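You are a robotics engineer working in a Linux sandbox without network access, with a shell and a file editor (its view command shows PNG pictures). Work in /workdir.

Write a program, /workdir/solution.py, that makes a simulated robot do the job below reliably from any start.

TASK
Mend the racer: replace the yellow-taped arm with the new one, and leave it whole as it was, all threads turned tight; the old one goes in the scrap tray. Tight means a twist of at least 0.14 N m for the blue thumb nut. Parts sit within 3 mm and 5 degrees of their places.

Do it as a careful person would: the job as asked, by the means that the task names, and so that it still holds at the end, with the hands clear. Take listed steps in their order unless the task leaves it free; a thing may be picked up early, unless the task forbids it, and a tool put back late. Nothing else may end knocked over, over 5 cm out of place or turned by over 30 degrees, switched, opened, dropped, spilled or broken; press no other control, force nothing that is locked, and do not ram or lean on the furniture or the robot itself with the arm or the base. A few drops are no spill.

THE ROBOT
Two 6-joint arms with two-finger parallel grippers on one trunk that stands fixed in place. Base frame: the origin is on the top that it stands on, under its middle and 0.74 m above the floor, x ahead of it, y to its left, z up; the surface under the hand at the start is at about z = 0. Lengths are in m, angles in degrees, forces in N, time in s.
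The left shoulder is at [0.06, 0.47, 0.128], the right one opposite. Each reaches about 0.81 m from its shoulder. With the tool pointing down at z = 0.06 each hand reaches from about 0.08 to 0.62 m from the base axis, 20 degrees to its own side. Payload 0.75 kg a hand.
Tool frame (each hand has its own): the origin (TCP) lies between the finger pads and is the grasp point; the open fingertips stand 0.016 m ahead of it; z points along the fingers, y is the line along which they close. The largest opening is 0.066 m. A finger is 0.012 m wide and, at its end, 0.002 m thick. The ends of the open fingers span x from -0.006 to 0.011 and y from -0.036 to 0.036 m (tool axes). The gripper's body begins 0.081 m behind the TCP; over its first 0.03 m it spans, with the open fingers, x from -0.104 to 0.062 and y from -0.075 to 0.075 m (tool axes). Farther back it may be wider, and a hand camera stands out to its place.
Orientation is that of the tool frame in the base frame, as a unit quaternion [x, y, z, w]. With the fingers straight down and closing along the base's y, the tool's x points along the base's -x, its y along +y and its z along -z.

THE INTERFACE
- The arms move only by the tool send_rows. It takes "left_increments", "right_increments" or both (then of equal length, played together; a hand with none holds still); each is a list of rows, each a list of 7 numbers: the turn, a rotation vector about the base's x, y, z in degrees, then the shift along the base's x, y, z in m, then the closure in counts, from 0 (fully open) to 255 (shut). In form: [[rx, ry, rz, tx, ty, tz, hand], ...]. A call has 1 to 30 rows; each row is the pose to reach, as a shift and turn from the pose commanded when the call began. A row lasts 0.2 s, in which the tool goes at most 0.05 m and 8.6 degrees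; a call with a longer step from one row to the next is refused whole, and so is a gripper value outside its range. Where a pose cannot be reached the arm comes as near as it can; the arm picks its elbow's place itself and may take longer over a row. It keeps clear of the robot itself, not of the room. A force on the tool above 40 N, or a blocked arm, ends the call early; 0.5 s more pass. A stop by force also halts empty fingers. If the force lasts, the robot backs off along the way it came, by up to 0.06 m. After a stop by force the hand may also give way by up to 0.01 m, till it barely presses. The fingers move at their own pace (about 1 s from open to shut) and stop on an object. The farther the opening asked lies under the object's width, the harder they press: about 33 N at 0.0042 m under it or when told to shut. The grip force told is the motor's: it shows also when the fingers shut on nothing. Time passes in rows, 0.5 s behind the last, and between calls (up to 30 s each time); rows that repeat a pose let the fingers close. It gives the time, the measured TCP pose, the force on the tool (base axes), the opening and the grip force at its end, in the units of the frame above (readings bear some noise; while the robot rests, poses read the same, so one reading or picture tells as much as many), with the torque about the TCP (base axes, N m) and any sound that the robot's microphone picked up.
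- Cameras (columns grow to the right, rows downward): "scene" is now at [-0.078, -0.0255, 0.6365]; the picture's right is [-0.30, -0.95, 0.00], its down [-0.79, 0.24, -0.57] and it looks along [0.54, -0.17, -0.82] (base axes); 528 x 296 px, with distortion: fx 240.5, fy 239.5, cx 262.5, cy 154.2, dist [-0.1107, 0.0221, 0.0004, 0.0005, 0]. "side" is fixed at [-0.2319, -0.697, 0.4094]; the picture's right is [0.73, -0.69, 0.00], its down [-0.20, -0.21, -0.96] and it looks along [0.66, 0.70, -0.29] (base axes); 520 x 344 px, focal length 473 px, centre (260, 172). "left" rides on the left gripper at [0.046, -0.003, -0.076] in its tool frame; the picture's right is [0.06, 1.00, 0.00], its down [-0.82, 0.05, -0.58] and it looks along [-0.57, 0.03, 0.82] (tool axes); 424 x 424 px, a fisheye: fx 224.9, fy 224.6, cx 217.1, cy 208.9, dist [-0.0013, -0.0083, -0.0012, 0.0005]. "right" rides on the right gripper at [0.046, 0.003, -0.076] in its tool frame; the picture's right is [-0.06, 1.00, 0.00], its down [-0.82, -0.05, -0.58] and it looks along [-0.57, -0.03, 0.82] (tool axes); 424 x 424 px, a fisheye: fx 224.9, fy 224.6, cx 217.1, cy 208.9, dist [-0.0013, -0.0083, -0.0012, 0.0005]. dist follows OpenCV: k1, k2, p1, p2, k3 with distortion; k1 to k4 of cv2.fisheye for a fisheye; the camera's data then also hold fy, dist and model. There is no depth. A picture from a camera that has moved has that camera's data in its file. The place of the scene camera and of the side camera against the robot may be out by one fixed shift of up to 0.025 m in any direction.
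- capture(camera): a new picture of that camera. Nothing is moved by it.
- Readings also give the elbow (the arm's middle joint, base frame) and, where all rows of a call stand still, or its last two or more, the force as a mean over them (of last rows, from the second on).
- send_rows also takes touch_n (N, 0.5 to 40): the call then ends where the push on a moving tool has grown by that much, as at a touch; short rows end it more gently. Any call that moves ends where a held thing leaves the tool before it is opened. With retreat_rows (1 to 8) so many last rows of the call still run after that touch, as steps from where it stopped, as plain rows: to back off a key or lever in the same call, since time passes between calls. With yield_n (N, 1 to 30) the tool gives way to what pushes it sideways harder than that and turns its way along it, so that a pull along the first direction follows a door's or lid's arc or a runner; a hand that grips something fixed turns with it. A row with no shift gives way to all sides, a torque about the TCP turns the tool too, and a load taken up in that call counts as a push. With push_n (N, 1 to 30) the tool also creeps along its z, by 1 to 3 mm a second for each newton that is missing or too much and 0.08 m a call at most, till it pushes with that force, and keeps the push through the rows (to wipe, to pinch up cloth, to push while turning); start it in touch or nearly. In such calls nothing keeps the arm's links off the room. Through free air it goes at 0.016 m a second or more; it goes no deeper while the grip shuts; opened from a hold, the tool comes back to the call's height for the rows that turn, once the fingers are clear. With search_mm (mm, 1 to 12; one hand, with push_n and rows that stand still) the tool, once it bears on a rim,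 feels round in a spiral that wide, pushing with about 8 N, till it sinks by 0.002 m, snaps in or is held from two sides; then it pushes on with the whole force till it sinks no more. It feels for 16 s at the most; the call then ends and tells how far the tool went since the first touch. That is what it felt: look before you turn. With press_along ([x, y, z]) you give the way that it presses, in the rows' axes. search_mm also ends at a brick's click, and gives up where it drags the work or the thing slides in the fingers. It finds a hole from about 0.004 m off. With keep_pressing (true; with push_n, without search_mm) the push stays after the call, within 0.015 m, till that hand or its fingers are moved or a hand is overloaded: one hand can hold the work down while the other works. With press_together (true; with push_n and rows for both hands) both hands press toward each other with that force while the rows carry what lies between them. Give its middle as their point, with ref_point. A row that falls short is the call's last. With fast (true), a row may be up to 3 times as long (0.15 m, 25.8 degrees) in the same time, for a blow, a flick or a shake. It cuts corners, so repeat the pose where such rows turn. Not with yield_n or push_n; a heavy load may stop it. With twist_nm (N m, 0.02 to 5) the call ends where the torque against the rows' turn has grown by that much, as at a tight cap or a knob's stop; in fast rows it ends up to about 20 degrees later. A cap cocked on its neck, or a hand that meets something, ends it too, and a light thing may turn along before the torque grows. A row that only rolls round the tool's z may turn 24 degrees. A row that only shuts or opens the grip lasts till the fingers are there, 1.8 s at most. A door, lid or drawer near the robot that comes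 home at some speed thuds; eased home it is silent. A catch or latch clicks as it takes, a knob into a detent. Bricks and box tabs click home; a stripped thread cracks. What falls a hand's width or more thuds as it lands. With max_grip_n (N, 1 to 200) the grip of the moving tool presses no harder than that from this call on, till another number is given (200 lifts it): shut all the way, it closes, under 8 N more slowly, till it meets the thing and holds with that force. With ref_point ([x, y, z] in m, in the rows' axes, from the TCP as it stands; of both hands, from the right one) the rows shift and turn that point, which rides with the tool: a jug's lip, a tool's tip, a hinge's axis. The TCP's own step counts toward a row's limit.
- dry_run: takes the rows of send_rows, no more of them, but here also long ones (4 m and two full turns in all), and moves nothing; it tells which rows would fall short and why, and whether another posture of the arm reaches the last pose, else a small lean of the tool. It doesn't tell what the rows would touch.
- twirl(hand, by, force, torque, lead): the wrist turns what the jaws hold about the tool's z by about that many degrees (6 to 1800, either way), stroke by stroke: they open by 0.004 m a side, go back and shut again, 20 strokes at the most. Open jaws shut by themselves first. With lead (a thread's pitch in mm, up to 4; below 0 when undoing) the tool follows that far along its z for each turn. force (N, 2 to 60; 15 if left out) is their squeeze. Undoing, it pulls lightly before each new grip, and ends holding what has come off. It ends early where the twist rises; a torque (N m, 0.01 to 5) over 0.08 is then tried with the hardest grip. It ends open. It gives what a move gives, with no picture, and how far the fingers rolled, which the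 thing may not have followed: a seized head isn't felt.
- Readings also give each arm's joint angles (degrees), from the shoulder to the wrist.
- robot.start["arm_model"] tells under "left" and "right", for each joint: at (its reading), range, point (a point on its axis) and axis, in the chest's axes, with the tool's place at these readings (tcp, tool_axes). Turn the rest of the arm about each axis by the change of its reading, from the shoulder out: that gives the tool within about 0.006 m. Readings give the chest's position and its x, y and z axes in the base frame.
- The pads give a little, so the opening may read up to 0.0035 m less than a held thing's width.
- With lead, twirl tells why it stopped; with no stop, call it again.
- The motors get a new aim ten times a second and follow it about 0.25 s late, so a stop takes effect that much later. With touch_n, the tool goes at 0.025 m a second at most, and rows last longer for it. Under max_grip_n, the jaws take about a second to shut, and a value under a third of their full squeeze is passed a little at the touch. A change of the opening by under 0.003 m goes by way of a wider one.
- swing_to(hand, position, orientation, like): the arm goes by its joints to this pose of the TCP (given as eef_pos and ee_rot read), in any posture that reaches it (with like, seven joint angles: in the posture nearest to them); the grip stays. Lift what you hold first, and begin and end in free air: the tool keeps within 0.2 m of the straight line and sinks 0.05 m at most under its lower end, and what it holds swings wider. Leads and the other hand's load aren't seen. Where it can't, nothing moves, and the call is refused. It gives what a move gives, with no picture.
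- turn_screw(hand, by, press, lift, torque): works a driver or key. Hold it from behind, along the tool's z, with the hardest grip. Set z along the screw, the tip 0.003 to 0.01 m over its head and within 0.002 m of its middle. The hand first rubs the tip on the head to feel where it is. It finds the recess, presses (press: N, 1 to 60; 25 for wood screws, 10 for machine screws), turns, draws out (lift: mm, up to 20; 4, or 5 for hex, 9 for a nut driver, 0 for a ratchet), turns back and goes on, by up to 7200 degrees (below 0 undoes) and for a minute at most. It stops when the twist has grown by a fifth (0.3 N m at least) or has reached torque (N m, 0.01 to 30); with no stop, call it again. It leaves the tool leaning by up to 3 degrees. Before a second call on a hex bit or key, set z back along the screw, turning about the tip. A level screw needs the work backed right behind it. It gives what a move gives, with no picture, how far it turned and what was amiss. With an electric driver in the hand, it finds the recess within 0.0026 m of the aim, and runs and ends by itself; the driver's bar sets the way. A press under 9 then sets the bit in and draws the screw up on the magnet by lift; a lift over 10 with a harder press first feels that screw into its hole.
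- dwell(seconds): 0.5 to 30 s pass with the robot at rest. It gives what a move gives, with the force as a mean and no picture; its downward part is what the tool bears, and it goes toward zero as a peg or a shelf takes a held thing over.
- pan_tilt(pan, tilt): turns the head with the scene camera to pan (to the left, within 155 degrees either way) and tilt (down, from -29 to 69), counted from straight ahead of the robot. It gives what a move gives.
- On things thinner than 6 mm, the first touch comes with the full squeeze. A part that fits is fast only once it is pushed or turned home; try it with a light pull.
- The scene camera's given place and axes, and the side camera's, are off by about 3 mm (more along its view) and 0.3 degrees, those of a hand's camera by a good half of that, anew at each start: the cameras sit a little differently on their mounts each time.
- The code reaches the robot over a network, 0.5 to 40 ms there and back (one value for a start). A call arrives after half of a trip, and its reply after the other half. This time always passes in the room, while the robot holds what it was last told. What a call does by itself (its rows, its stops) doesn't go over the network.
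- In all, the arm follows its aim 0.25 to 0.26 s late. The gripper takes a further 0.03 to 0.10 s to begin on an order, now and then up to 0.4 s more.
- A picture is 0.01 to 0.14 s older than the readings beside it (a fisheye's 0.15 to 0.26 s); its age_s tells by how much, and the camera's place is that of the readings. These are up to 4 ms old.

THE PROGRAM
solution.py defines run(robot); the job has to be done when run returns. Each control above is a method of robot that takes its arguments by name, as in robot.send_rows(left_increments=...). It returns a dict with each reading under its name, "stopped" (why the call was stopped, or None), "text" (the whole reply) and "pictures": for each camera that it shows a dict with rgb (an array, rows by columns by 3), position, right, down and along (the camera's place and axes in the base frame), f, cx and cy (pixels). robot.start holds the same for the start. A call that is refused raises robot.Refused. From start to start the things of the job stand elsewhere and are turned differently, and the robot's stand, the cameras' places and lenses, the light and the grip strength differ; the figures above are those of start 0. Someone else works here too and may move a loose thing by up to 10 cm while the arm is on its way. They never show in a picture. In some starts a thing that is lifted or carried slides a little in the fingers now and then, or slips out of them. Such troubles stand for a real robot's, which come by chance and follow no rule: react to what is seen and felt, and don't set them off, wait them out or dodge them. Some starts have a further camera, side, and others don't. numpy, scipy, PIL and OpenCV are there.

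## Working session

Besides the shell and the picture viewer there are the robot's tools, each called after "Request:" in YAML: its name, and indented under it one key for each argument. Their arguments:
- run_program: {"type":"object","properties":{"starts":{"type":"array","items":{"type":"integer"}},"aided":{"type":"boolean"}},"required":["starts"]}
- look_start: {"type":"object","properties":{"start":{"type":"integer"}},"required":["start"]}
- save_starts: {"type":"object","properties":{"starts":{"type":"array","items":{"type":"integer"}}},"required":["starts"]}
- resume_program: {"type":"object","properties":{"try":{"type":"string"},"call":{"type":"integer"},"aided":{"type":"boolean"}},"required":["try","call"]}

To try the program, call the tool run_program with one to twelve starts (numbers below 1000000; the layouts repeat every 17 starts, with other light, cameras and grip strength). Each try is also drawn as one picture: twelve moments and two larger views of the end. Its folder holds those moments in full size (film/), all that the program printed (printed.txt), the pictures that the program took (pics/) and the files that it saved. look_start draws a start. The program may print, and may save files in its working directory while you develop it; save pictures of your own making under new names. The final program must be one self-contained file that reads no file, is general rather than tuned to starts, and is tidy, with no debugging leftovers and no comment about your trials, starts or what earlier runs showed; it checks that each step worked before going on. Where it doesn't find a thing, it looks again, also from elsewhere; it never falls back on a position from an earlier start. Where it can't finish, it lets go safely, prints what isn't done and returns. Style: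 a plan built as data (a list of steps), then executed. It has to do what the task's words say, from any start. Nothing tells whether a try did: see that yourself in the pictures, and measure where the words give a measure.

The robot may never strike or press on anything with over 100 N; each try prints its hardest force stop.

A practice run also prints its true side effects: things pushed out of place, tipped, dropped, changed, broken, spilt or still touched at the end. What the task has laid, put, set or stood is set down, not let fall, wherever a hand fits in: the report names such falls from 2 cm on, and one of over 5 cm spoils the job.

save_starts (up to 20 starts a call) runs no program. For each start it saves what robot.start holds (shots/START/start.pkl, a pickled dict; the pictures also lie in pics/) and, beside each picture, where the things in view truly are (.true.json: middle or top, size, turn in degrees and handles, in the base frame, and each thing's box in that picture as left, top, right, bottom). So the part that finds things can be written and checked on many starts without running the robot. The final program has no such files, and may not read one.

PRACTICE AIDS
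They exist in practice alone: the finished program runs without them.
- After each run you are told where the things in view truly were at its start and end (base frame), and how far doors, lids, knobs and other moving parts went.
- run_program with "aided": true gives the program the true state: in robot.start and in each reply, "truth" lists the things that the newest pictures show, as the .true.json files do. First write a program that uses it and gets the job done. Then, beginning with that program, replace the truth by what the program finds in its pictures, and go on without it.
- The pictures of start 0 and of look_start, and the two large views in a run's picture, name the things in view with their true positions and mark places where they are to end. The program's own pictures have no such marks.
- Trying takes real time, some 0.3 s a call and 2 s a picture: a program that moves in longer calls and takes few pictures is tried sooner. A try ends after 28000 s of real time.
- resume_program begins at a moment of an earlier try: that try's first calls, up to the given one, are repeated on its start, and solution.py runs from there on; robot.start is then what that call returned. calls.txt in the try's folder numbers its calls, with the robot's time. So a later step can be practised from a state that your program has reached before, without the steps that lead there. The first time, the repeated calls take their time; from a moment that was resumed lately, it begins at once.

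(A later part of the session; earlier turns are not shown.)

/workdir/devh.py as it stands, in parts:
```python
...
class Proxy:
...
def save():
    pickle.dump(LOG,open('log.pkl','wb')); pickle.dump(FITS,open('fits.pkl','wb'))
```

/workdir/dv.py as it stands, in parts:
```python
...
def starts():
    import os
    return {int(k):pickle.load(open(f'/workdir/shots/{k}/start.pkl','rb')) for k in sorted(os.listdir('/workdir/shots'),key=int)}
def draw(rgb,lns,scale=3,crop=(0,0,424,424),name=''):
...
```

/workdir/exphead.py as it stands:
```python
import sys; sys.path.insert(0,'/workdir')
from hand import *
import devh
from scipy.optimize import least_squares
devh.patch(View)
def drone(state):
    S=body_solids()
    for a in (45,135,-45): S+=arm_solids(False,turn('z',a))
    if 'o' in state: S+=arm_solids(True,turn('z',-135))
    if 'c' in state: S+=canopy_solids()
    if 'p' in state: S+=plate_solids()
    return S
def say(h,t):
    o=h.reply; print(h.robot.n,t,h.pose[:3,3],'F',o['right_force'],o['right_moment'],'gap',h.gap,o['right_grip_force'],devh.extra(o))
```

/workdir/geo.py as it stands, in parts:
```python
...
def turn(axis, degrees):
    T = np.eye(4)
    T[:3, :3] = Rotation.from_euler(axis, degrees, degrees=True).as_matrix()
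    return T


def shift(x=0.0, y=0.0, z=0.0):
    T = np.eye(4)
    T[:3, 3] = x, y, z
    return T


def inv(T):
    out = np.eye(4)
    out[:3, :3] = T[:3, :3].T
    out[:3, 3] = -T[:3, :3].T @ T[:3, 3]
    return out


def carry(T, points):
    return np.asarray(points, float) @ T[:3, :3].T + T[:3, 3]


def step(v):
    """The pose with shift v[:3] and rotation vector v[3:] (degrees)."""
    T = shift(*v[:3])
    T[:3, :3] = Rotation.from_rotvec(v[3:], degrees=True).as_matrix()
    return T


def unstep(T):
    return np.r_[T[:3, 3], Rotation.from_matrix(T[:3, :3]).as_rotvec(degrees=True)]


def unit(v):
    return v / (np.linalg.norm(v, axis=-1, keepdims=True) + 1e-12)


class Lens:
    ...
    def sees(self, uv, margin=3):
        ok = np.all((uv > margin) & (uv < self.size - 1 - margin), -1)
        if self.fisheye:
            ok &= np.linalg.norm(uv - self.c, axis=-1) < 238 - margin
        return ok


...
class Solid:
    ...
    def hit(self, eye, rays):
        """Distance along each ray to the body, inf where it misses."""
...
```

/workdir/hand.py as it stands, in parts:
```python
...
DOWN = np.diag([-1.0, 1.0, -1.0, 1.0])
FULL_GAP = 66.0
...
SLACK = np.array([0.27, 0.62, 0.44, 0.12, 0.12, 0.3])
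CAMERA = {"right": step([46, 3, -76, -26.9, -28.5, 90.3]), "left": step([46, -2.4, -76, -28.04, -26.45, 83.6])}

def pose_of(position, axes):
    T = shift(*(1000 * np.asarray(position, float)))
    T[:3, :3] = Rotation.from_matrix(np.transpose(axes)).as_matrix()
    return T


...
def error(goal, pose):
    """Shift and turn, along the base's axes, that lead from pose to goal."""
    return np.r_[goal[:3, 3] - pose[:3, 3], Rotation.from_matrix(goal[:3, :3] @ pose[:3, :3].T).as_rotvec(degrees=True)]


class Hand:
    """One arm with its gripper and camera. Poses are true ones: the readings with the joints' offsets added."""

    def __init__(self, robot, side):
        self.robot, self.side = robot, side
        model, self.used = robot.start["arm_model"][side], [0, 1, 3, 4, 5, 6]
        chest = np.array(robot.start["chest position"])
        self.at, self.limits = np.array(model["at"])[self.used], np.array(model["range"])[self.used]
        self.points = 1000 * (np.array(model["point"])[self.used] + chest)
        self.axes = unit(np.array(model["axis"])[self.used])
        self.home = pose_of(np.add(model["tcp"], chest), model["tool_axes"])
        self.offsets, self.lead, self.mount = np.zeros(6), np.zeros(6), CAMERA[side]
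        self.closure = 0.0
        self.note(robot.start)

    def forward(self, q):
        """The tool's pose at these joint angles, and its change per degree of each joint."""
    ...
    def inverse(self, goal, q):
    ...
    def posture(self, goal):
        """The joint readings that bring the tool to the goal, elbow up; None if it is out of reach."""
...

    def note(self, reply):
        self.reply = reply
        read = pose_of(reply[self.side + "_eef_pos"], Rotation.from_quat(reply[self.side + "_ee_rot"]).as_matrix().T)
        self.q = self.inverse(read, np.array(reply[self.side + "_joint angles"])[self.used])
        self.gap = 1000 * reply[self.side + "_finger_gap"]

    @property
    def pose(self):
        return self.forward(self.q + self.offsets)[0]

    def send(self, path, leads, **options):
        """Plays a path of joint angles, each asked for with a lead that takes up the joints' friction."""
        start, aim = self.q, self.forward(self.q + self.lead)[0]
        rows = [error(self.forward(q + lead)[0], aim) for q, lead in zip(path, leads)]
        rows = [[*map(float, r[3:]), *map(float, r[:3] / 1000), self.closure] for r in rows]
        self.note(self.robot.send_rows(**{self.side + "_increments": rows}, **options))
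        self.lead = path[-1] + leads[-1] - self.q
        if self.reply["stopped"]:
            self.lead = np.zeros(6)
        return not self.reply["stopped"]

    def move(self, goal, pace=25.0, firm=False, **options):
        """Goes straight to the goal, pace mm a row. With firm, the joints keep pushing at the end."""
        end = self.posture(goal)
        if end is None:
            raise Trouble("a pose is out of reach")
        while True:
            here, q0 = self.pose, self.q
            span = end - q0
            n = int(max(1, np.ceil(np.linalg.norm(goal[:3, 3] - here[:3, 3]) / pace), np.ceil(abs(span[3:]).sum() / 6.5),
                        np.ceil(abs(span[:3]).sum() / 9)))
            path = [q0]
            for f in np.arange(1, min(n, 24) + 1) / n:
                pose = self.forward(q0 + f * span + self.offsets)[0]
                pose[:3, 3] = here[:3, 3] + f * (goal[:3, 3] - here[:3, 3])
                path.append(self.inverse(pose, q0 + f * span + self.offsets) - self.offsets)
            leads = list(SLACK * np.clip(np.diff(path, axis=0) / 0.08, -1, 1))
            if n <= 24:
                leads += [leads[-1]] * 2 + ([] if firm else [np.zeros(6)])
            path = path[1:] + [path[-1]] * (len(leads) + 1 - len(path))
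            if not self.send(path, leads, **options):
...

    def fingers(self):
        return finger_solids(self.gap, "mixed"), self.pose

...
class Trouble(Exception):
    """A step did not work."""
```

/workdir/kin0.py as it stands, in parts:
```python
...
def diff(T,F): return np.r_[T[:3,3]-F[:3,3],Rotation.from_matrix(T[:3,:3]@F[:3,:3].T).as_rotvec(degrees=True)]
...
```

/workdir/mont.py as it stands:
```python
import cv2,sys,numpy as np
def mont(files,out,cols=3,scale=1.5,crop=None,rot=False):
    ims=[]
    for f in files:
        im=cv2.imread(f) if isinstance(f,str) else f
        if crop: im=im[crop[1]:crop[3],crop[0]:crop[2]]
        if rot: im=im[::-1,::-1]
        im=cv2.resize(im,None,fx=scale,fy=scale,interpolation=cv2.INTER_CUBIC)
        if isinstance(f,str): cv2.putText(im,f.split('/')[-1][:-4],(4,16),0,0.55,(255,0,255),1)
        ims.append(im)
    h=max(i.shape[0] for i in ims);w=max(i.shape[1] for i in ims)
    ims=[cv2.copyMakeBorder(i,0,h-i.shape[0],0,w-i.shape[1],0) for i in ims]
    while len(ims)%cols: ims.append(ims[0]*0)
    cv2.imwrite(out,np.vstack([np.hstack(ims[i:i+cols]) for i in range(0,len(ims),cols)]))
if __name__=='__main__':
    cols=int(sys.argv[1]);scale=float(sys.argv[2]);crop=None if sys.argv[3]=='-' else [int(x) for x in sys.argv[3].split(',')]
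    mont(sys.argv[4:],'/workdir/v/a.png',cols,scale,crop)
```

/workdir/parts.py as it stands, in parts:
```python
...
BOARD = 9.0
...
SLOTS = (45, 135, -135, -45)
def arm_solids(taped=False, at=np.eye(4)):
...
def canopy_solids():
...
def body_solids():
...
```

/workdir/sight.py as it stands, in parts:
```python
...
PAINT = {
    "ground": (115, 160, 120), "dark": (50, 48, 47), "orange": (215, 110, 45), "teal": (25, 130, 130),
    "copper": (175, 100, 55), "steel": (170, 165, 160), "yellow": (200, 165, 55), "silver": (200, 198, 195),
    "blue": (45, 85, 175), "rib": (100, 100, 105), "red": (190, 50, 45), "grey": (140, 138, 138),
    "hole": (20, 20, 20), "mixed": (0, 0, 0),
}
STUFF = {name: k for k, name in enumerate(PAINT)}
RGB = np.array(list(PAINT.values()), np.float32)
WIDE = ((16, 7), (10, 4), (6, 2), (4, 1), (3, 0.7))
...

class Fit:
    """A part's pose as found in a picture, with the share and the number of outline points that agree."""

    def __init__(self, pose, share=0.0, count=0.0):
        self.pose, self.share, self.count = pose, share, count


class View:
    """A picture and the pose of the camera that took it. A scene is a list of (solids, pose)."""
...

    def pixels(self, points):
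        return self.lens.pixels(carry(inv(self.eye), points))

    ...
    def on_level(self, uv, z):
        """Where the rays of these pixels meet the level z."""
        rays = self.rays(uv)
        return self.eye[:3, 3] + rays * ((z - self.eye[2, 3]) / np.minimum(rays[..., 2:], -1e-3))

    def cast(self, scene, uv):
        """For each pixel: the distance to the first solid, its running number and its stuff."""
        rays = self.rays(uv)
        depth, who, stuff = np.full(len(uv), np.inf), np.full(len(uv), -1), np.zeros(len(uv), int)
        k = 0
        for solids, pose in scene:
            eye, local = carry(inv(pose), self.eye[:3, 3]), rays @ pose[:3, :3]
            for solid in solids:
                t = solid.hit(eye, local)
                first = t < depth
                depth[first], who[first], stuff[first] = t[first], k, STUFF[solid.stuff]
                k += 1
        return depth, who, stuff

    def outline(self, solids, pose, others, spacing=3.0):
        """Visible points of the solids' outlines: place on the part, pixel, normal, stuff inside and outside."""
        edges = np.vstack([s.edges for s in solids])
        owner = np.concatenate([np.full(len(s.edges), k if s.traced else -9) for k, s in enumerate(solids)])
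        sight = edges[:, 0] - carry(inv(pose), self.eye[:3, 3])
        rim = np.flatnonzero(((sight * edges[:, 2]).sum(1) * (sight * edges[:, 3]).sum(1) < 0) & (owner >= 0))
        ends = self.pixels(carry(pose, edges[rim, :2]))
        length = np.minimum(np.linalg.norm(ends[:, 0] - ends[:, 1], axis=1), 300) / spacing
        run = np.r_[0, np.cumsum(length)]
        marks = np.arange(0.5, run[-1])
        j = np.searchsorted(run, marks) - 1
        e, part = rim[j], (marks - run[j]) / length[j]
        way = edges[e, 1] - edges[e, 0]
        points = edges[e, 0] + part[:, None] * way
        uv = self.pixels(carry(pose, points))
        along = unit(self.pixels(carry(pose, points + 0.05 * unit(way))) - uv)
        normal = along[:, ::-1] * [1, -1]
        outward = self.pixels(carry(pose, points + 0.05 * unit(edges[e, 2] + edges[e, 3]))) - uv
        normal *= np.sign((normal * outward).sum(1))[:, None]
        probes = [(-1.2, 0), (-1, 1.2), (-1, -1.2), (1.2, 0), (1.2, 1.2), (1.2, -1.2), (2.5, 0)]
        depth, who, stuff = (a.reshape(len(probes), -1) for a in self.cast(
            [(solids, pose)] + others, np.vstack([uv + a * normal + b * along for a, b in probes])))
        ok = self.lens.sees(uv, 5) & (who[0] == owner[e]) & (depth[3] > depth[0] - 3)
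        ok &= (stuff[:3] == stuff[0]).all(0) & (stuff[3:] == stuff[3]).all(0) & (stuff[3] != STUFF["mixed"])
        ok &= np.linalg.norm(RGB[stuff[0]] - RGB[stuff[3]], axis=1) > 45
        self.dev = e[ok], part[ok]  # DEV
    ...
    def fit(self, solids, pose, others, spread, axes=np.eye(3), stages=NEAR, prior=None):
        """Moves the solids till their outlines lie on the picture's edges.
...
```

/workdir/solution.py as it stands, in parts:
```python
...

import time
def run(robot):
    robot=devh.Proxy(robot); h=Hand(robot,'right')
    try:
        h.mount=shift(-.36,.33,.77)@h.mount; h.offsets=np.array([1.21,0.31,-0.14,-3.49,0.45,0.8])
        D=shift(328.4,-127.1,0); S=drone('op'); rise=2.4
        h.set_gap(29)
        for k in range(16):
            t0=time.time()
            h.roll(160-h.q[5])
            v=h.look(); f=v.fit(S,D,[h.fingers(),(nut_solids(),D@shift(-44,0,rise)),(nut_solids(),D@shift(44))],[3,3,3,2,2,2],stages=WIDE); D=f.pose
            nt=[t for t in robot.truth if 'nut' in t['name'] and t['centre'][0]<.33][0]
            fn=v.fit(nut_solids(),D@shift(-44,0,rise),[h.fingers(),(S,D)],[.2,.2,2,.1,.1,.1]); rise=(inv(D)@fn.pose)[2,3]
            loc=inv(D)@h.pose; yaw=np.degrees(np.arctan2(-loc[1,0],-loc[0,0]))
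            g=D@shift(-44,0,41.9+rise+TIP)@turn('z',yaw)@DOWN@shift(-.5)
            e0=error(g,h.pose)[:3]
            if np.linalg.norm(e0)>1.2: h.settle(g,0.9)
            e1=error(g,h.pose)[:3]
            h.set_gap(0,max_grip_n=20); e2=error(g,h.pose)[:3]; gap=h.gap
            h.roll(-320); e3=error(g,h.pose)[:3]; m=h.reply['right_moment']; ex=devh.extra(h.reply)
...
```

```bash
cd /workdir && python - <<'E'
s=open('hand.py').read()
a=s.index('    def note(self'); b=s.index('    def fingers(self')
s=s[:a]+'''    def note(self, reply):
        self.reply = reply
        self.read = pose_of(reply[self.side + "_eef_pos"], Rotation.from_quat(reply[self.side + "_ee_rot"]).as_matrix().T)
        self.q = self.inverse(self.read, np.array(reply[self.side + "_joint angles"])[self.used])
        self.gap = 1000 * reply[self.side + "_finger_gap"]

    @property
    def pose(self):
        return self.forward(self.q + self.offsets)[0]

    def swing(self, goal):
        """Goes by the joints through free air; afterwards the commanded pose is known exactly."""
        q = self.posture(goal)
        self.aim = self.forward(q + self.sag)[0]
        self.note(self.robot.swing_to(
            hand=self.side, position=(self.aim[:3, 3] / 1000).tolist(), like=np.insert(q, 2, 0).tolist(),
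            orientation=Rotation.from_matrix(self.aim[:3, :3]).as_quat().tolist()))

    def send(self, aims, **options):
        """Commands these poses, one a row. Tells whether all rows were played."""
        rows = [error(aim, self.aim) for aim in aims]
        rows = [[*map(float, r[3:]), *map(float, r[:3] / 1000), self.closure] for r in rows]
        self.note(self.robot.send_rows(**{self.side + "_increments": rows}, **options))
        if not self.reply["stopped"]:
            self.aim = aims[-1]
        elif "is now the measured one" in self.reply["text"]:
            self.aim = self.read
        else:
            line = [between(a, b, f) for a, b in zip([self.aim] + aims, aims) for f in np.arange(0, 1.01, 0.1)]
            self.aim = min(line, key=lambda aim: np.linalg.norm(error(aim, self.read)))
        return not self.reply["stopped"]

    def move(self, goal, pace=25.0, learn=True, **options):
        """Goes straight to the goal, pace mm a row, leading each joint by its friction."""
        end = self.posture(goal)
        if end is None:
            raise Trouble("a pose is out of reach")
        here, q0 = self.pose, self.q
        span = end - q0
        n = int(max(1, np.ceil(np.linalg.norm(goal[:3, 3] - here[:3, 3]) / pace), np.ceil(abs(span[3:]).sum() / 6.5),
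                    np.ceil(abs(span[:3]).sum() / 9)))
        path = [q0]
        for f in np.arange(1, n + 1) / n:
            pose = self.forward(q0 + f * span + self.offsets)[0]
            pose[:3, 3] = here[:3, 3] + f * (goal[:3, 3] - here[:3, 3])
            path.append(self.inverse(pose, q0 + f * span + self.offsets) - self.offsets)
        ways = np.clip(np.diff(path, axis=0) / 0.08, -1, 1)
        aims = [self.forward(q + self.sag + self.slack * way)[0] for q, way in zip(path[1:], ways)]
        aims += [aims[-1]] * self.hold + [self.forward(end + self.sag)[0]]
        for k in range(0, len(aims), 30):
            if not self.send(aims[k:k + 30], **options):
                return False
        if learn:
            miss = np.clip(end - self.q, -0.6, 0.6)
            self.sag += 0.45 * miss
            self.slack = np.clip(self.slack + 0.08 * miss * ways[-1], 0.3 * SLACK, 2 * SLACK)
        return True

    def settle(self, goal, within=1.0, pace=25.0, tries=5):
        """Goes to the goal and corrects till the readings are within so many mm of it."""
        for _ in range(tries):
            self.move(goal, pace)
            miss = error(goal, self.pose)
            if np.linalg.norm(miss * [1, 1, 1, 0.7, 0.7, 0.7]) < within:
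                break

    def roll(self, degrees, pace=23.0, **options):
        """Turns the last joint alone."""
        n = int(np.ceil(abs(degrees) / pace))
        return self.send([self.aim @ turn("z", degrees * k / n) for k in range(1, n + 1)], **options)

    def set_gap(self, gap, **options):
        self.closure = float(np.clip(255 * (1 - gap / FULL_GAP), 0, 255))
        self.send([self.aim], **options)

'''+s[b:]
s=s.replace('''        self.offsets, self.lead, self.mount = np.zeros(6), np.zeros(6), CAMERA[side]
        self.closure = 0.0
        self.note(robot.start)
''','''        self.offsets, self.sag, self.slack, self.mount = np.zeros(6), SAG.copy(), SLACK.copy(), CAMERA[side]
        self.closure, self.hold = 0.0, 2
        self.note(robot.start)
        self.aim = self.read
''').replace('CAMERA = {','SAG = np.array([0.0, -0.9, -0.55, 0.0, 0.0, 0.0])\nCAMERA = {').replace('''class Hand:''','''def between(a, b, share):
    return a @ step(share * unstep(inv(a) @ b))


class Hand:''')
open('hand.py','w').write(s)
open('solution.py','w').write(open('exphead.py').read()+'''
import time
def run(robot):
    robot=devh.Proxy(robot); h=Hand(robot,'right'); t0=time.time()
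    try:
        l=Hand(robot,'left'); l.swing(shift(250,300,250)@DOWN)
        P=shift(290,-125,170)@DOWN; h.swing(P); rng=np.random.default_rng(0)
        for hold in (2,0,1):
            h.hold=hold; E=[]
            for i in range(18):
                g=shift(*rng.normal(size=3)*[15,15,8])@P if i%3==0 else g if i%3==1 else shift(0,0,-3)@g
                h.move(g); E.append(error(g,h.pose)[:3])
            E=np.array(E); print(hold,[(E[k::3].mean(0).round(1).tolist(),E[k::3].std(0).round(1).tolist()) for k in range(3)],h.sag,h.slack)
        h.roll(160-h.q[5])
        for k in range(4):
            p=h.pose; h.roll(-320*(-1)**k); a=h.reply['time_s']; d=h.pose[:3,3]-p[:3,3]; p=h.pose; h.set_gap([25,32][k%2]); print(d,h.q[5].round(),h.pose[:3,3]-p[:3,3],round(h.reply['time_s']-a,1),h.gap.__round__(1),end=' | ')
        print('time',t0%10000,time.time()-t0)
    finally: devh.save()
''')
E
```

```text
(no output)
```

Request:
run_program:
  starts: [0,1,2]

```text
start 0: the program ran to its end; ended at 86 s after 65 calls; force stops 0; side effects: none; picture: runs/011_start0/film.png
truly, at the start (base frame, m): arm middle [0.377, -0.172, 0.038], turned -45.0 degrees; arm middle [0.377, -0.077, 0.038], turned 45.0 degrees; arm middle [0.283, -0.078, 0.038], turned 135.0 degrees; arm middle [0.386, -0.367, 0.03], turned 39.0 degrees; silver clamp plate middle [0.33, -0.125, 0.041], turned -90.0 degrees; orange canopy middle [0.33, -0.125, 0.051], turned -90.0 degrees; yellow-taped arm middle [0.283, -0.172, 0.038], turned -135.0 degrees; scrap top [0.42, 0.08, 0.013], turned -90.0 degrees; scrap tray middle [0.42, 0.08, 0.023], turned -90.0 degrees; racer body middle [0.334, -0.125, 0.034], turned -90.0 degrees; green repair board middle [0.33, -0.125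, 0.014], turned -90.0 degrees; racer leaflet middle [0.608, -0.134, 0.133], turned -91.0 degrees; landing pad middle [0.366, 0.37, 0.001], its own corners [[0.208, 0.537, 0.001], [0.205, 0.21, 0.001], [0.535, 0.212, 0.001], [0.425, 0.393, 0.001]], 88% lying open; grey wire reel middle [0.699, 0.265, 0.377], turned 90.0 degrees
truly, at the end (base frame, m): arm middle [0.377, -0.172, 0.038], turned -45.0 degrees; arm middle [0.377, -0.077, 0.038], turned 45.0 degrees; arm middle [0.283, -0.078, 0.038], turned 135.0 degrees; arm middle [0.386, -0.367, 0.03], turned 39.0 degrees; silver clamp plate middle [0.33, -0.125, 0.041], turned -90.0 degrees; orange canopy middle [0.33, -0.125, 0.051], turned -90.0 degrees; yellow-taped arm middle [0.283, -0.172, 0.038], turned -135.0 degrees; scrap top [0.42, 0.08, 0.013], turned -90.0 degrees; racer body middle [0.334, -0.125, 0.034], turned -90.0 degrees; green repair board middle [0.33, -0.125, 0.014], turned -90.0 degrees; landing pad middle [0.366, 0.37, 0.001], its own corners [[0.208, 0.537, 0.001], [0.205, 0.21, 0.001], [0.535, 0.212, 0.001], [0.425, 0.393, 0.001]], 88% lying open; scrap tray middle [0.42, 0.08, 0.023], turned -90.0 degrees; racer leaflet middle [0.608, -0.134, 0.133], turned -91.0 degrees
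2 [([-0.0, 0.3, 0.3], [0.4, 1.1, 0.6]), ([0.0, 0.4, 0.2], [0.8, 0.5, 0.6]), ([-0.1, -0.4, -0.5], [0.9, 0.6, 1.0])] [ 0.12 -0.84 -0.66 -0.06 -0.06  0.07] [0.26 0.6  0.49 0.07 0.04 0.32]
0 [([0.0, -0.2, -0.3], [2.0, 1.2, 1.2]), ([0.1, -0.6, 0.2], [0.9, 0.7, 0.5]), ([0.2, -0.1, 0.3], [0.7, 0.6, 1.1])] [-0.16 -0.93 -0.67 -0.01  0.23 -0.32] [0.41 0.84 0.75 0.1  0.1  0.5 ]
1 [([-0.9, 0.1, 0.1], [1.3, 0.8, 1.8]), ([0.6, 0.3, 0.0], [0.9, 0.9, 1.5]), ([0.2, 0.3, 0.2], [0.8, 0.4, 1.1])] [ 0.01 -0.81 -1.03 -0.03  0.33  0.06] [0.32 0.76 0.58 0.1  0.04 0.44]
[0.1 0.8 1.2] -160.0 [0.2 0.2 0.2] 1.4 25.3 | [0.7 0.5 0.1] 160.0 [ 0.1 -0.   0.1] 0.7 31.7 | [-0.7 -0.8  0.3] -160.0 [ 0.1  0.1 -0. ] 0.9 25.3 | [0.5 1.6 0.3] 160.0 [ 0.4 -0.3  0. ] 0.7 32.2 | time 4464.830166578293 88.9941143989563

start 1: the program ran to its end; ended at 86 s after 65 calls; force stops 0; side effects: none; picture: runs/011_start1/film.png
truly, at the start (base frame, m): arm middle [0.377, -0.172, 0.038], turned -45.0 degrees; arm middle [0.377, -0.078, 0.038], turned 45.0 degrees; arm middle [0.283, -0.078, 0.038], turned 135.0 degrees; arm middle [0.397, -0.298, 0.038], turned -73.0 degrees; silver clamp plate middle [0.33, -0.125, 0.041], turned -90.0 degrees; orange canopy middle [0.33, -0.125, 0.051], turned -90.0 degrees; yellow-taped arm middle [0.283, -0.172, 0.038], turned -135.0 degrees; scrap top [0.42, 0.08, 0.013], turned -90.0 degrees; racer body middle [0.334, -0.125, 0.034], turned -90.0 degrees; green repair board middle [0.33, -0.125, 0.014], turned -90.0 degrees; scrap tray middle [0.42, 0.08, 0.023], turned -90.0 degrees; racer leaflet middle [0.607, -0.21, 0.133], turned -93.0 degrees; landing pad middle [0.366, 0.37, 0.001], its own corners [[0.209, 0.537, 0.001], [0.205, 0.21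, 0.001], [0.535, 0.212, 0.001], [0.425, 0.393, 0.001]], 88% lying open
truly, at the end (base frame, m): arm middle [0.377, -0.172, 0.038], turned -45.0 degrees; arm middle [0.377, -0.078, 0.038], turned 45.0 degrees; arm middle [0.283, -0.078, 0.038], turned 135.0 degrees; arm middle [0.397, -0.298, 0.038], turned -73.0 degrees; silver clamp plate middle [0.33, -0.125, 0.041], turned -90.0 degrees; orange canopy middle [0.33, -0.125, 0.051], turned -90.0 degrees; yellow-taped arm middle [0.283, -0.172, 0.038], turned -135.0 degrees; scrap top [0.42, 0.08, 0.013], turned -90.0 degrees; racer body middle [0.334, -0.125, 0.034], turned -90.0 degrees; green repair board middle [0.33, -0.125, 0.014], turned -90.0 degrees; landing pad middle [0.366, 0.37, 0.001], its own corners [[0.209, 0.537, 0.001], [0.205, 0.21, 0.001], [0.535, 0.212, 0.001], [0.425, 0.393, 0.001]], 88% lying open; scrap tray middle [0.42, 0.08, 0.023], turned -90.0 degrees; racer leaflet middle [0.607, -0.21, 0.133], turned -93.0 degrees
2 [([-0.2, 0.1, -0.2], [1.1, 0.7, 0.8]), ([0.2, -0.2, 0.1], [0.6, 0.5, 0.3]), ([0.1, 0.1, 0.2], [0.6, 0.9, 0.5])] [-0.01 -0.93 -0.59  0.01 -0.05  0.03] [0.28 0.63 0.44 0.06 0.08 0.22]
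0 [([0.3, 0.1, -0.0], [0.9, 1.8, 1.2]), ([0.5, -0.2, 0.2], [0.4, 1.0, 0.7]), ([-0.5, -0.1, -0.2], [0.5, 0.4, 0.8])] [-0.13 -0.93 -0.61 -0.02 -0.07 -0.18] [0.31 0.84 0.72 0.07 0.11 0.26]
1 [([-0.5, -0.7, -1.1], [1.4, 0.6, 1.2]), ([0.1, 0.5, 0.5], [0.8, 0.9, 0.9]), ([0.4, 0.5, 0.8], [0.5, 0.4, 0.9])] [-0.05 -0.91 -0.77 -0.09 -0.12  0.01] [0.27 0.71 0.53 0.07 0.11 0.29]
[-0.5 -1.2  0.3] -160.0 [0.9 1.3 0.1] 1.1 25.6 | [-0.3 -1.1  0.4] 160.0 [0.6 0.6 0. ] 0.9 32.2 | [-0.   0.2  0.2] -160.0 [-0.5  0.4  0.2] 1.1 25.5 | [ 0.3 -0.7  0.3] 160.0 [ 0.4  0.1 -0. ] 0.9 32.4 | time 4464.853503227234 89.19846510887146

start 2: the program ran to its end; ended at 85 s after 65 calls; force stops 0; side effects: none; picture: runs/011_start2/film.png
truly, at the start (base frame, m): arm middle [0.377, -0.122, 0.038], turned -45.0 degrees; arm middle [0.377, -0.028, 0.038], turned 45.0 degrees; arm middle [0.283, -0.028, 0.038], turned 135.0 degrees; arm middle [0.423, -0.27, 0.038], turned 55.0 degrees; silver clamp plate middle [0.33, -0.075, 0.041], turned -90.0 degrees; orange canopy middle [0.33, -0.075, 0.051], turned -90.0 degrees; yellow-taped arm middle [0.283, -0.122, 0.038], turned -135.0 degrees; scrap top [0.42, 0.13, 0.013], turned -90.0 degrees; scrap tray middle [0.42, 0.13, 0.023], turned -90.0 degrees; racer body middle [0.334, -0.075, 0.034], turned -90.0 degrees; green repair board middle [0.33, -0.075, 0.014], turned -90.0 degrees; racer leaflet middle [0.602, -0.066, 0.133], turned -89.0 degrees; landing pad middle [0.366, 0.42, 0.001], its own corners [[0.209, 0.587, 0.001], [0.205, 0.26, 0.001], [0.535, 0.262, 0.001], [0.425, 0.443, 0.001]], 88% lying open; blue wire reel middle [0.699, -0.435, 0.377], turned 90.0 degrees; grey wire reel middle [0.699, 0.315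, 0.377], turned 90.0 degrees
truly, at the end (base frame, m): arm middle [0.377, -0.122, 0.038], turned -45.0 degrees; arm middle [0.377, -0.028, 0.038], turned 45.0 degrees; arm middle [0.283, -0.028, 0.038], turned 135.0 degrees; arm middle [0.423, -0.27, 0.038], turned 55.0 degrees; silver clamp plate middle [0.33, -0.075, 0.041], turned -90.0 degrees; orange canopy middle [0.33, -0.075, 0.051], turned -90.0 degrees; yellow-taped arm middle [0.283, -0.122, 0.038], turned -135.0 degrees; scrap top [0.42, 0.13, 0.013], turned -90.0 degrees; racer body middle [0.334, -0.075, 0.034], turned -90.0 degrees; green repair board middle [0.33, -0.075, 0.014], turned -90.0 degrees; landing pad middle [0.366, 0.42, 0.001], its own corners [[0.209, 0.587, 0.001], [0.205, 0.26, 0.001], [0.535, 0.262, 0.001], [0.425, 0.443, 0.001]], 88% lying open; scrap tray middle [0.42, 0.13, 0.023], turned -90.0 degrees; racer leaflet middle [0.602, -0.066, 0.133], turned -89.0 degrees
2 [([-0.2, -0.5, -0.3], [1.1, 1.5, 0.7]), ([0.2, 0.2, 0.0], [0.9, 0.9, 0.4]), ([0.1, 0.6, 0.5], [0.7, 0.9, 0.6])] [-0.02 -0.93 -0.62  0.07 -0.18  0.08] [0.23 0.63 0.42 0.08 0.08 0.26]
0 [([0.4, 0.1, 0.4], [1.5, 1.4, 1.3]), ([0.2, 0.3, 0.5], [0.7, 0.9, 1.2]), ([-0.6, -0.6, -0.7], [0.9, 0.8, 0.6])] [-0.02 -0.9  -0.7   0.02  0.02  0.08] [0.32 0.83 0.69 0.08 0.06 0.41]
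1 [([0.5, -0.7, -0.8], [0.8, 1.2, 1.7]), ([-0.6, -0.0, 0.7], [1.0, 0.5, 1.7]), ([0.1, 0.6, -0.2], [0.5, 1.1, 1.3])] [-0.   -0.84 -0.7  -0.    0.03 -0.11] [0.29 0.72 0.62 0.08 0.08 0.34]
[ 0.6 -0.1  0.9] -160.0 [ 0.4 -0.2  0.1] 1.3 25.5 | [-0.8  0.8  0. ] 160.0 [-0.4 -0.7  0.2] 0.7 32.2 | [1.  0.5 0.1] -160.0 [-0.6 -0.7  0.3] 0.9 25.5 | [0.1 0.5 0.1] 159.0 [0.1 0.1 0.1] 0.9 32.5 | time 4464.855654478073 87.65173506736755
```

```bash
nproc; uptime
```

```text
2
 18:36:05 up  1:09,  0 users,  load average: 0.00, 0.01, 0.00
```

```bash
cd /workdir && python - <<'E'
s=open('sight.py').read()
s=s.replace('''    def pixels(self, points):''','''    def tints(self):
        """For each stuff, a map of the pixels that have its colour."""
        h, s, v = cv2.split(cv2.cvtColor(np.maximum(cv2.GaussianBlur(self.rgb, (0, 0), 0.7), 1), cv2.COLOR_RGB2HSV))
        maps = np.zeros((len(PAINT), *h.shape), bool)
        for name, (h0, h1, s0, s1, v0, v1) in TINT.items():
            maps[STUFF[name]] = ((h - h0) % 360 <= h1 - h0) & (s >= s0) & (s <= s1) & (v >= v0) & (v <= v1)
        maps[STUFF["dark"]] &= ~maps[STUFF["ground"]]
        maps[STUFF["copper"]] |= maps[STUFF["teal"]]
        return maps

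    def pixels(self, points):''',1)
s=s.replace('STUFF = {','''TINT = {
    "ground": (95, 155, 0.14, 0.5, 35, 999), "dark": (0, 360, 0, 0.45, 0, 100), "orange": (11, 34, 0.6, 1, 50, 999),
    "teal": (160, 200, 0.35, 1, 30, 999), "copper": (10, 45, 0.2, 1, 50, 999), "yellow": (38, 60, 0.55, 1, 70, 999),
    "silver": (0, 360, 0, 0.14, 75, 999), "blue": (203, 245, 0.45, 1, 30, 999), "rib": (0, 360, 0, 0.25, 0, 170),
    "red": (-15, 10, 0.5, 1, 50, 999),
}
STUFF = {''',1)
open('sight.py','w').write(s)
E
cat > t6.py <<'E'
from hand import *
from dv import *
import sys
S=starts(); ims=[]
for k in map(int,sys.argv[2:]):
    p=S[k]['pictures'][sys.argv[1]]; v=View(p,np.eye(4)); m=v.tints()
    out=np.full(v.rgb.shape,(255,0,255),np.uint8)
    for n in ('silver','dark','ground','orange','teal','yellow','blue','red'): out[m[STUFF[n]]]=PAINT[n]
    ims+= [np.clip(v.rgb,0,255).astype(np.uint8)[:300,:,::-1].copy(),out[:300,:,::-1].copy()]
mont(ims,'v/a.png',4,1)
E
python t6.py right 1 3 5 8 10 12 13 100
```

```text
(no output)
```

View /workdir/v/a.png

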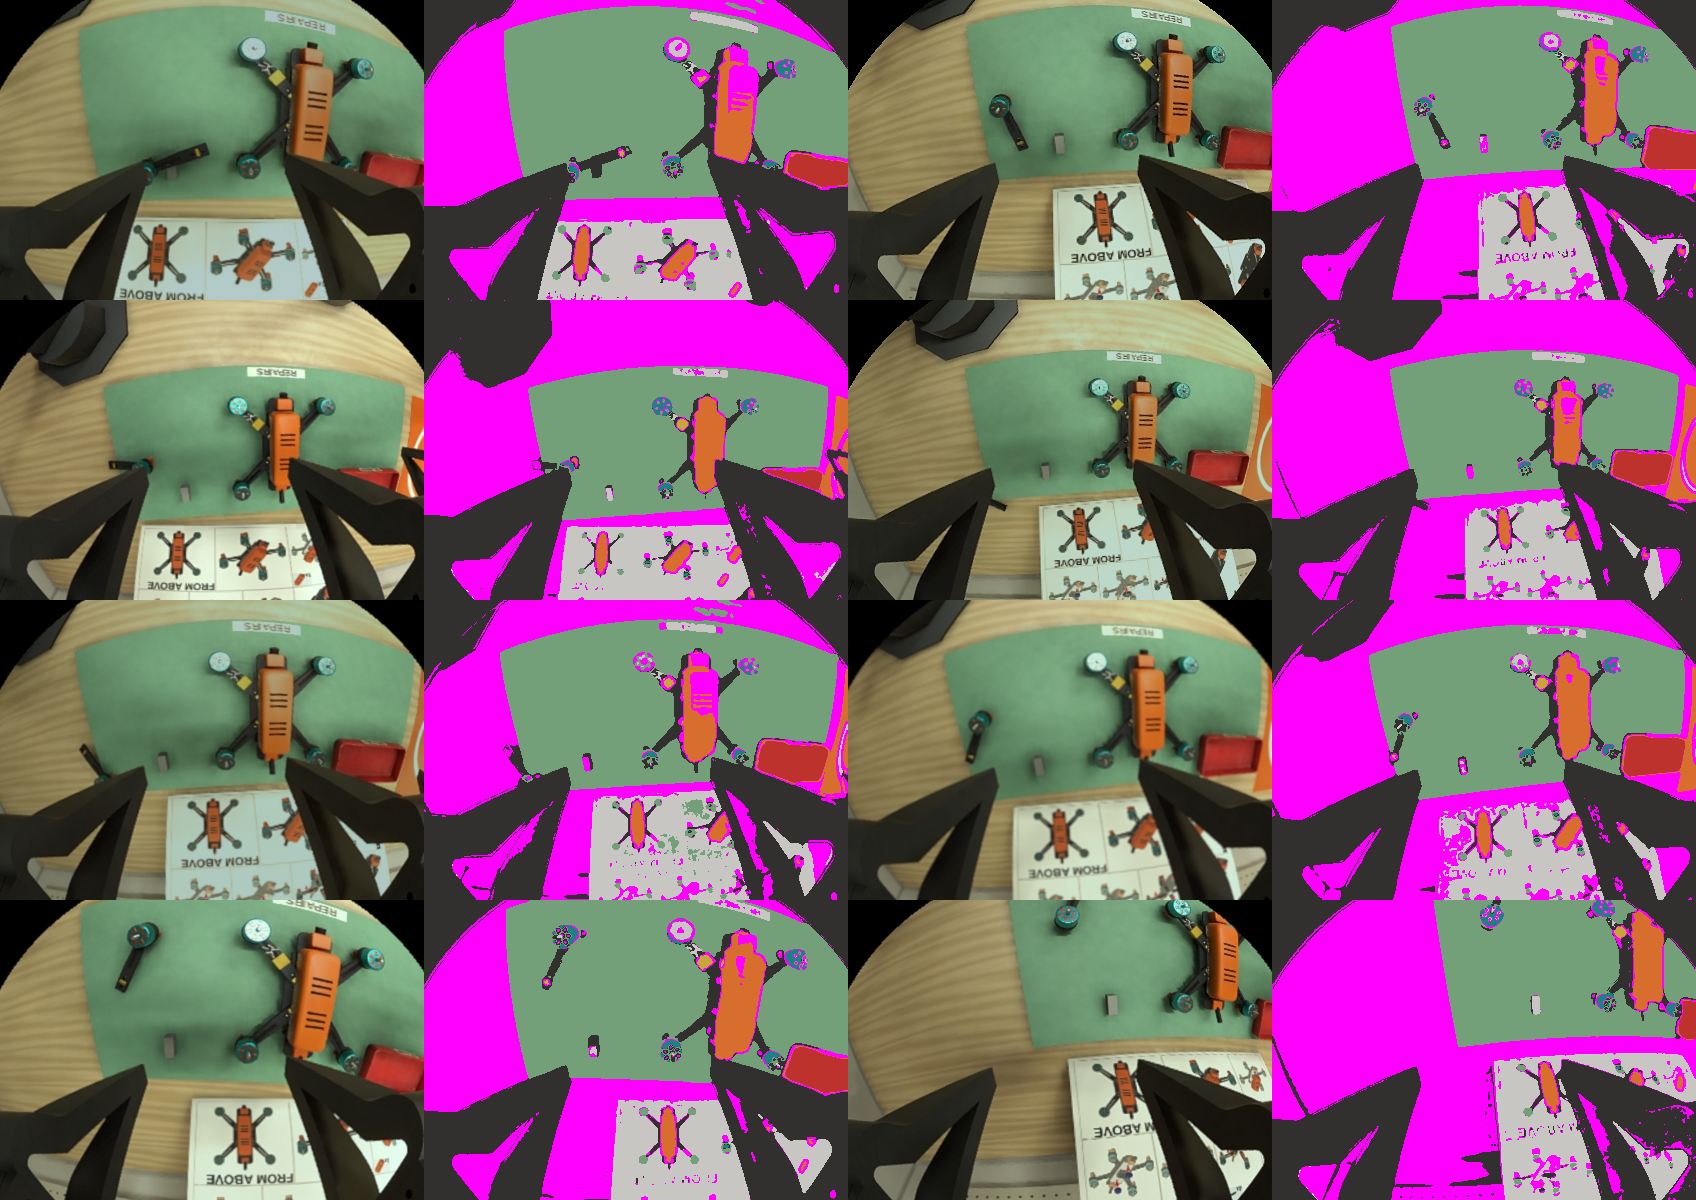

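```bash
cd /workdir && python - <<'E'
s=open('sight.py').read()
s=s.replace('"hole": (20, 20, 20), "mixed": (0, 0, 0),','"wood": (190, 160, 110), "mixed": (0, 0, 0),').replace('"grey": (140, 138, 138),','')
s=s.replace('"orange": (11, 34, 0.6, 1, 50, 999)','"orange": (11, 34, 0.52, 1, 50, 999)').replace('"silver": (0, 360, 0, 0.14, 75, 999)','"silver": (0, 360, 0, 0.18, 70, 999)').replace('"red": (-15, 10, 0.5, 1, 50, 999),','"red": (-15, 12, 0.5, 1, 50, 999), "wood": (28, 65, 0.2, 0.58, 70, 999),')
s=s.replace('''    def cast(self, scene, uv):
        """For each pixel: the distance to the first solid, its running number and its stuff."""
        rays = self.rays(uv)
        depth, who, stuff = np.full(len(uv), np.inf), np.full(len(uv), -1), np.zeros(len(uv), int)
        k = 0
        for solids, pose in scene:
            eye, local = carry(inv(pose), self.eye[:3, 3]), rays @ pose[:3, :3]
            for solid in solids:
                t = solid.hit(eye, local)
                first = t < depth
                depth[first], who[first], stuff[first] = t[first], k, STUFF[solid.stuff]
                k += 1
        return depth, who, stuff
''','''    def cast(self, scene, uv):
        return cast(scene, self.eye[:3, 3], self.rays(uv))

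    def expected(self, scene):
        """The stuff that the scene puts at each pixel."""
        height, width = self.rgb.shape[:2]
        v, u = np.mgrid[1.5:height:4, 1.5:width:4]
        stuff = self.cast(scene, np.c_[u.ravel(), v.ravel()])[2].reshape(u.shape).astype(np.uint8)
        return cv2.resize(stuff, (width, height), interpolation=cv2.INTER_NEAREST)

    def guesses(self, solids, key, rests, others, allowed, count=4):
        """The resting poses in which the solids' colours agree best with the picture, with their scores."""
        tints, known = self.tints(), self.expected(others)
        taken = np.array([cv2.dilate(np.uint8(known == k), np.ones((5, 5))) > 0 for k in range(len(PAINT))])
        merit = np.where(tints, ~taken, np.where(tints[STUFF["ground"]] | tints[STUFF["wood"]], -1, 0.2 * (known == 0)))
        merit = np.array([cv2.blur(np.float32(m * ~taken[STUFF["mixed"]]), (3, 3)) for m in merit])
        seeds = np.uint8(tints[STUFF[key]] & ~taken[STUFF[key]] & ~taken[STUFF["mixed"]])
        seeds = cv2.dilate(cv2.morphologyEx(seeds, cv2.MORPH_OPEN, np.ones((2, 2))), np.ones((13, 13)))
        seeds = np.argwhere(seeds)[:, ::-1]
        found = []
        for rest in rests:
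            points, stuff = seen_from_above(solids, rest)
            anchor = points[stuff == STUFF[key]].mean(0)
            places = np.unique(np.round(self.on_level(seeds, anchor[2]) / 4) * [4, 4, 0], axis=0)
            places = places[allowed(places)]
            places = places[::len(places) // 1500 + 1]
            for yaw in range(0, 360 * bool(len(places)), 10):
                spin = turn("z", yaw) @ shift(-anchor[0], -anchor[1])
                uv = self.pixels(places[:, None] + carry(spin, points))
                u, v = np.moveaxis(np.clip(np.round(uv).astype(int), 0, self.lens.size - 1), -1, 0)
                scores = (merit[stuff, v, u] * self.lens.sees(uv)).mean(1)
                found += [(scores[k], shift(*places[k]) @ spin @ rest) for k in np.argsort(-scores)[:3]]
        corners, best = np.vstack([s.corners[::6] for s in solids]), []
        for score, pose in sorted(found, key=lambda f: -f[0]):
            if score > 0.15 and len(best) < count and all(
                    np.linalg.norm(carry(pose, corners) - carry(other, corners), axis=1).mean() > 12 for _, other in best):
                best.append((score, pose))
        return best
''')
s=s.replace('''class Fit:''','''def cast(scene, eye, rays):
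    """For each ray: the distance to the first solid, its running number and its stuff."""
    depth, who, stuff = np.full(len(rays), np.inf), np.full(len(rays), -1), np.zeros(len(rays), int)
    k = 0
    for solids, pose in scene:
        start, local = carry(inv(pose), eye), rays @ pose[:3, :3]
        for solid in solids:
            t = solid.hit(start, local)
            first = t < depth
            depth[first], who[first], stuff[first] = t[first], k, STUFF[solid.stuff]
            k += 1
    return depth, who, stuff


def seen_from_above(solids, pose, count=150):
    """Evenly spread points of the solids' upper side, and their stuff."""
    corners = carry(pose, np.vstack([s.corners for s in solids]))
    grid = np.mgrid[0:1:61j, 0:1:61j, 0:1].reshape(3, -1).T * np.ptp(corners, axis=0) + corners.min(0)
    eye = corners.mean(0) + [0, 0, 3000]
    rays = unit(grid - eye)
    depth, _, stuff = cast([(solids, pose)], eye, rays)
    chosen = np.random.default_rng(0).permutation(np.flatnonzero(np.isfinite(depth) & (stuff != STUFF["mixed"])))[:count]
    return eye + rays[chosen] * depth[chosen, None], stuff[chosen]


class Fit:''')
open('sight.py','w').write(s)
s=open('parts.py').read()
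s+='''

def resting(solids, roll=0.0, pitch=0.0):
    """The pose in which solids, turned so, lie on the board."""
    pose = turn("y", pitch) @ turn("x", roll)
    return shift(z=BOARD - min(carry(pose, s.corners)[:, 2].min() for s in solids)) @ pose
'''
open('parts.py','w').write(s)
E
cat > t7.py <<'E'
from hand import *
from dv import *
import sys,json,time
S=starts(); ims=[]
class R: pass
racer=body_solids()+canopy_solids()+[s for a in SLOTS for s in arm_solids(False,turn('z',a))]
arm=arm_solids()
rests=[resting(arm,0,-13),shift(z=0),resting(arm,93,-8),resting(arm,-93,-8)]
for k in map(int,sys.argv[1:]):
    r=R(); r.start=S[k]; h=Hand(r,'right'); t0=time.time()
    v=View(S[k]['pictures']['right'],h.pose@h.mount)
    ok=lambda p:(p[:,0]>60)&(p[:,0]<530)&(abs(p[:,1])<600)
    G=v.guesses(racer,'orange',[np.eye(4)],[h.fingers()],ok); t1=time.time()
    F=[(v.fit(racer,p,[h.fingers()],[20,20,15,5,5,10],stages=WIDE),v.last) for s,p in G]
    if not F: print(k,'none'); continue
    f,l=max(F,key=lambda f:f[0].count); D=f.pose
    G2=v.guesses(arm,'teal',[shift(z=D[2,3])@x for x in rests],[h.fingers(),(racer,D)],ok); t2=time.time()
    F2=[(v.fit(arm,p,[h.fingers(),(racer,D)],[10,10,12,10,10,10],stages=WIDE),v.last) for s,p in G2]
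    print(k,[(round(float(s),2),round(float(x[0].share),2),int(x[0].count)) for (s,_),x in zip(G,F)],unstep(D).round(),'|',[(round(float(s),2),round(float(x[0].share),2),int(x[0].count)) for (s,_),x in zip(G2,F2)],f'{t1-t0:.1f} {time.time()-t1:.1f}')
    L=[l]+([max(F2,key=lambda f:f[0].count*f[0].share)[1]] if F2 else [])
    ims.append(draw(v.rgb,L,1.0,(0,0,424,260),str(k)))
mont(ims,'v/a.png',4,1)
E
python t7.py 0 1 2 3 4 5 6 7 8 9 10 11 12 13 14 15 16 17 18 19
```

```text
0 [(0.5, 0.79, 241), (0.4, 0.83, 248), (0.31, 0.55, 179), (0.28, 0.78, 244)] [ 313. -110.    6.    3.    2.    1.] | [(0.45, 0.43, 16), (0.44, 0.28, 9), (0.41, 0.41, 10), (0.32, 0.38, 10)] 1.2 1.7
1 [(0.29, 0.7, 273), (0.26, 0.74, 281), (0.26, 0.31, 120), (0.25, 0.19, 60)] [ 340. -135.   -5.   -2.   -1.   -3.] | [(0.42, 0.85, 47), (0.2, 0.38, 26), (0.17, 0.32, 16)] 1.4 1.3
2 [(0.5, 0.62, 221), (0.46, 0.66, 235), (0.42, 0.41, 163), (0.33, 0.4, 143)] [335. -93. -13.  -3.   0.  -1.] | [(0.46, 0.37, 26), (0.39, 0.52, 40), (0.33, 0.58, 45), (0.3, 0.27, 18)] 1.4 1.5
3 [(0.52, 0.72, 225), (0.45, 0.77, 241), (0.36, 0.47, 166), (0.32, 0.78, 242)] [ 324. -126.   -0.    0.    0.    2.] | [] 1.8 1.3
4 [(0.51, 0.71, 236), (0.45, 0.75, 251), (0.43, 0.45, 158), (0.4, 0.76, 248)] [326. -23.   3.   0.   0.   1.] | [(0.38, 0.73, 58), (0.21, 0.57, 43)] 1.5 1.5
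5 [(0.37, 0.79, 184), (0.31, 0.75, 187), (0.26, 0.74, 177), (0.24, 0.78, 179)] [ 351. -127.   -2.    5.   -3. -179.] | [(0.26, 0.42, 10), (0.25, 0.48, 15), (0.19, 0.41, 14), (0.19, 0.47, 16)] 1.4 0.9
6 [(0.48, 0.67, 129), (0.44, 0.71, 142), (0.38, 0.7, 140), (0.38, 0.65, 126)] [ 332. -121.    5.    1.    1.   -1.] | [(0.18, 0.87, 65)] 1.6 1.5
7 [(0.37, 0.7, 198), (0.34, 0.76, 208), (0.34, 0.46, 132), (0.31, 0.48, 135)] [352. -31.  -4.  -2.  -4.   1.] | [] 1.4 1.4
8 [(0.34, 0.79, 205), (0.31, 0.81, 196), (0.25, 0.59, 159), (0.23, 0.26, 14)] [ 332. -185.   -3.    0.   -2. -179.] | [] 1.8 0.6
9 [(0.26, 0.23, 61), (0.26, 0.73, 262), (0.25, 0.26, 89), (0.25, 0.77, 269)] [ 336. -106.    4.    3.    0.   -5.] | [(0.31, 0.42, 14), (0.3, 0.27, 8), (0.29, 0.59, 17), (0.25, 0.35, 13)] 1.9 1.3
10 [(0.25, 0.72, 263), (0.24, 0.25, 57), (0.23, 0.25, 53), (0.22, 0.25, 54)] [ 318.  -91.   -3.   -5.   -2. -179.] | [] 1.7 0.7
11 [(0.3, 0.65, 211), (0.28, 0.7, 231), (0.27, 0.7, 231), (0.27, 0.39, 135)] [327. -91. -11.  -3.  -1.   3.] | [(0.25, 0.85, 67), (0.24, 0.79, 18), (0.23, 0.19, 10), (0.19, 0.42, 13)] 1.7 1.8
12 [(0.34, 0.69, 222), (0.34, 0.67, 224), (0.33, 0.45, 149), (0.3, 0.7, 218)] [ 334. -144.   -7.    2.   -5. -176.] | [(0.28, 0.67, 18), (0.26, 0.45, 17), (0.25, 0.32, 11), (0.25, 0.39, 13)] 1.5 1.6
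13 [(0.47, 0.7, 299), (0.44, 0.7, 298), (0.42, 0.75, 309), (0.39, 0.76, 322)] [ 322. -127.    2.    1.    4.   -5.] | [(0.23, 0.17, 7), (0.21, 0.23, 9), (0.18, 0.41, 10), (0.17, 0.17, 7)] 1.5 1.5
14 [(0.63, 0.64, 236), (0.55, 0.72, 263), (0.45, 0.72, 264), (0.44, 0.45, 173)] [311.  43.   9.   4.   2.   2.] | [(0.23, 0.79, 63)] 2.1 1.2
15 [(0.43, 0.72, 280), (0.43, 0.77, 290), (0.42, 0.48, 197), (0.37, 0.77, 300)] [ 315. -140.   -3.   -2.    2.    3.] | [(0.36, 0.59, 22), (0.36, 0.39, 15), (0.31, 0.69, 20), (0.31, 0.7, 17)] 1.8 2.5
16 [(0.46, 0.71, 310), (0.44, 0.74, 322), (0.42, 0.71, 313), (0.37, 0.75, 321)] [325.  30.   1.   1.  -0.   3.] | [(0.29, 0.88, 65)] 1.9 1.8
17 [(0.59, 0.67, 201), (0.53, 0.71, 220), (0.42, 0.66, 203), (0.4, 0.7, 223)] [ 325. -110.   10.    3.    1.   -0.] | [] 2.1 1.3
18 [(0.48, 0.69, 204), (0.47, 0.66, 192), (0.41, 0.66, 192), (0.41, 0.28, 87)] [ 342. -133.   -9.   -2.   -0.   -3.] | [(0.28, 0.84, 72)] 1.7 1.6
19 [(0.29, 0.77, 207), (0.27, 0.8, 204), (0.25, 0.52, 150), (0.21, 0.19, 12)] [339. -98.  -9.  -0.   5. 179.] | [(0.25, 0.75, 30), (0.2, 0.65, 27)] 2.3 1.4
```

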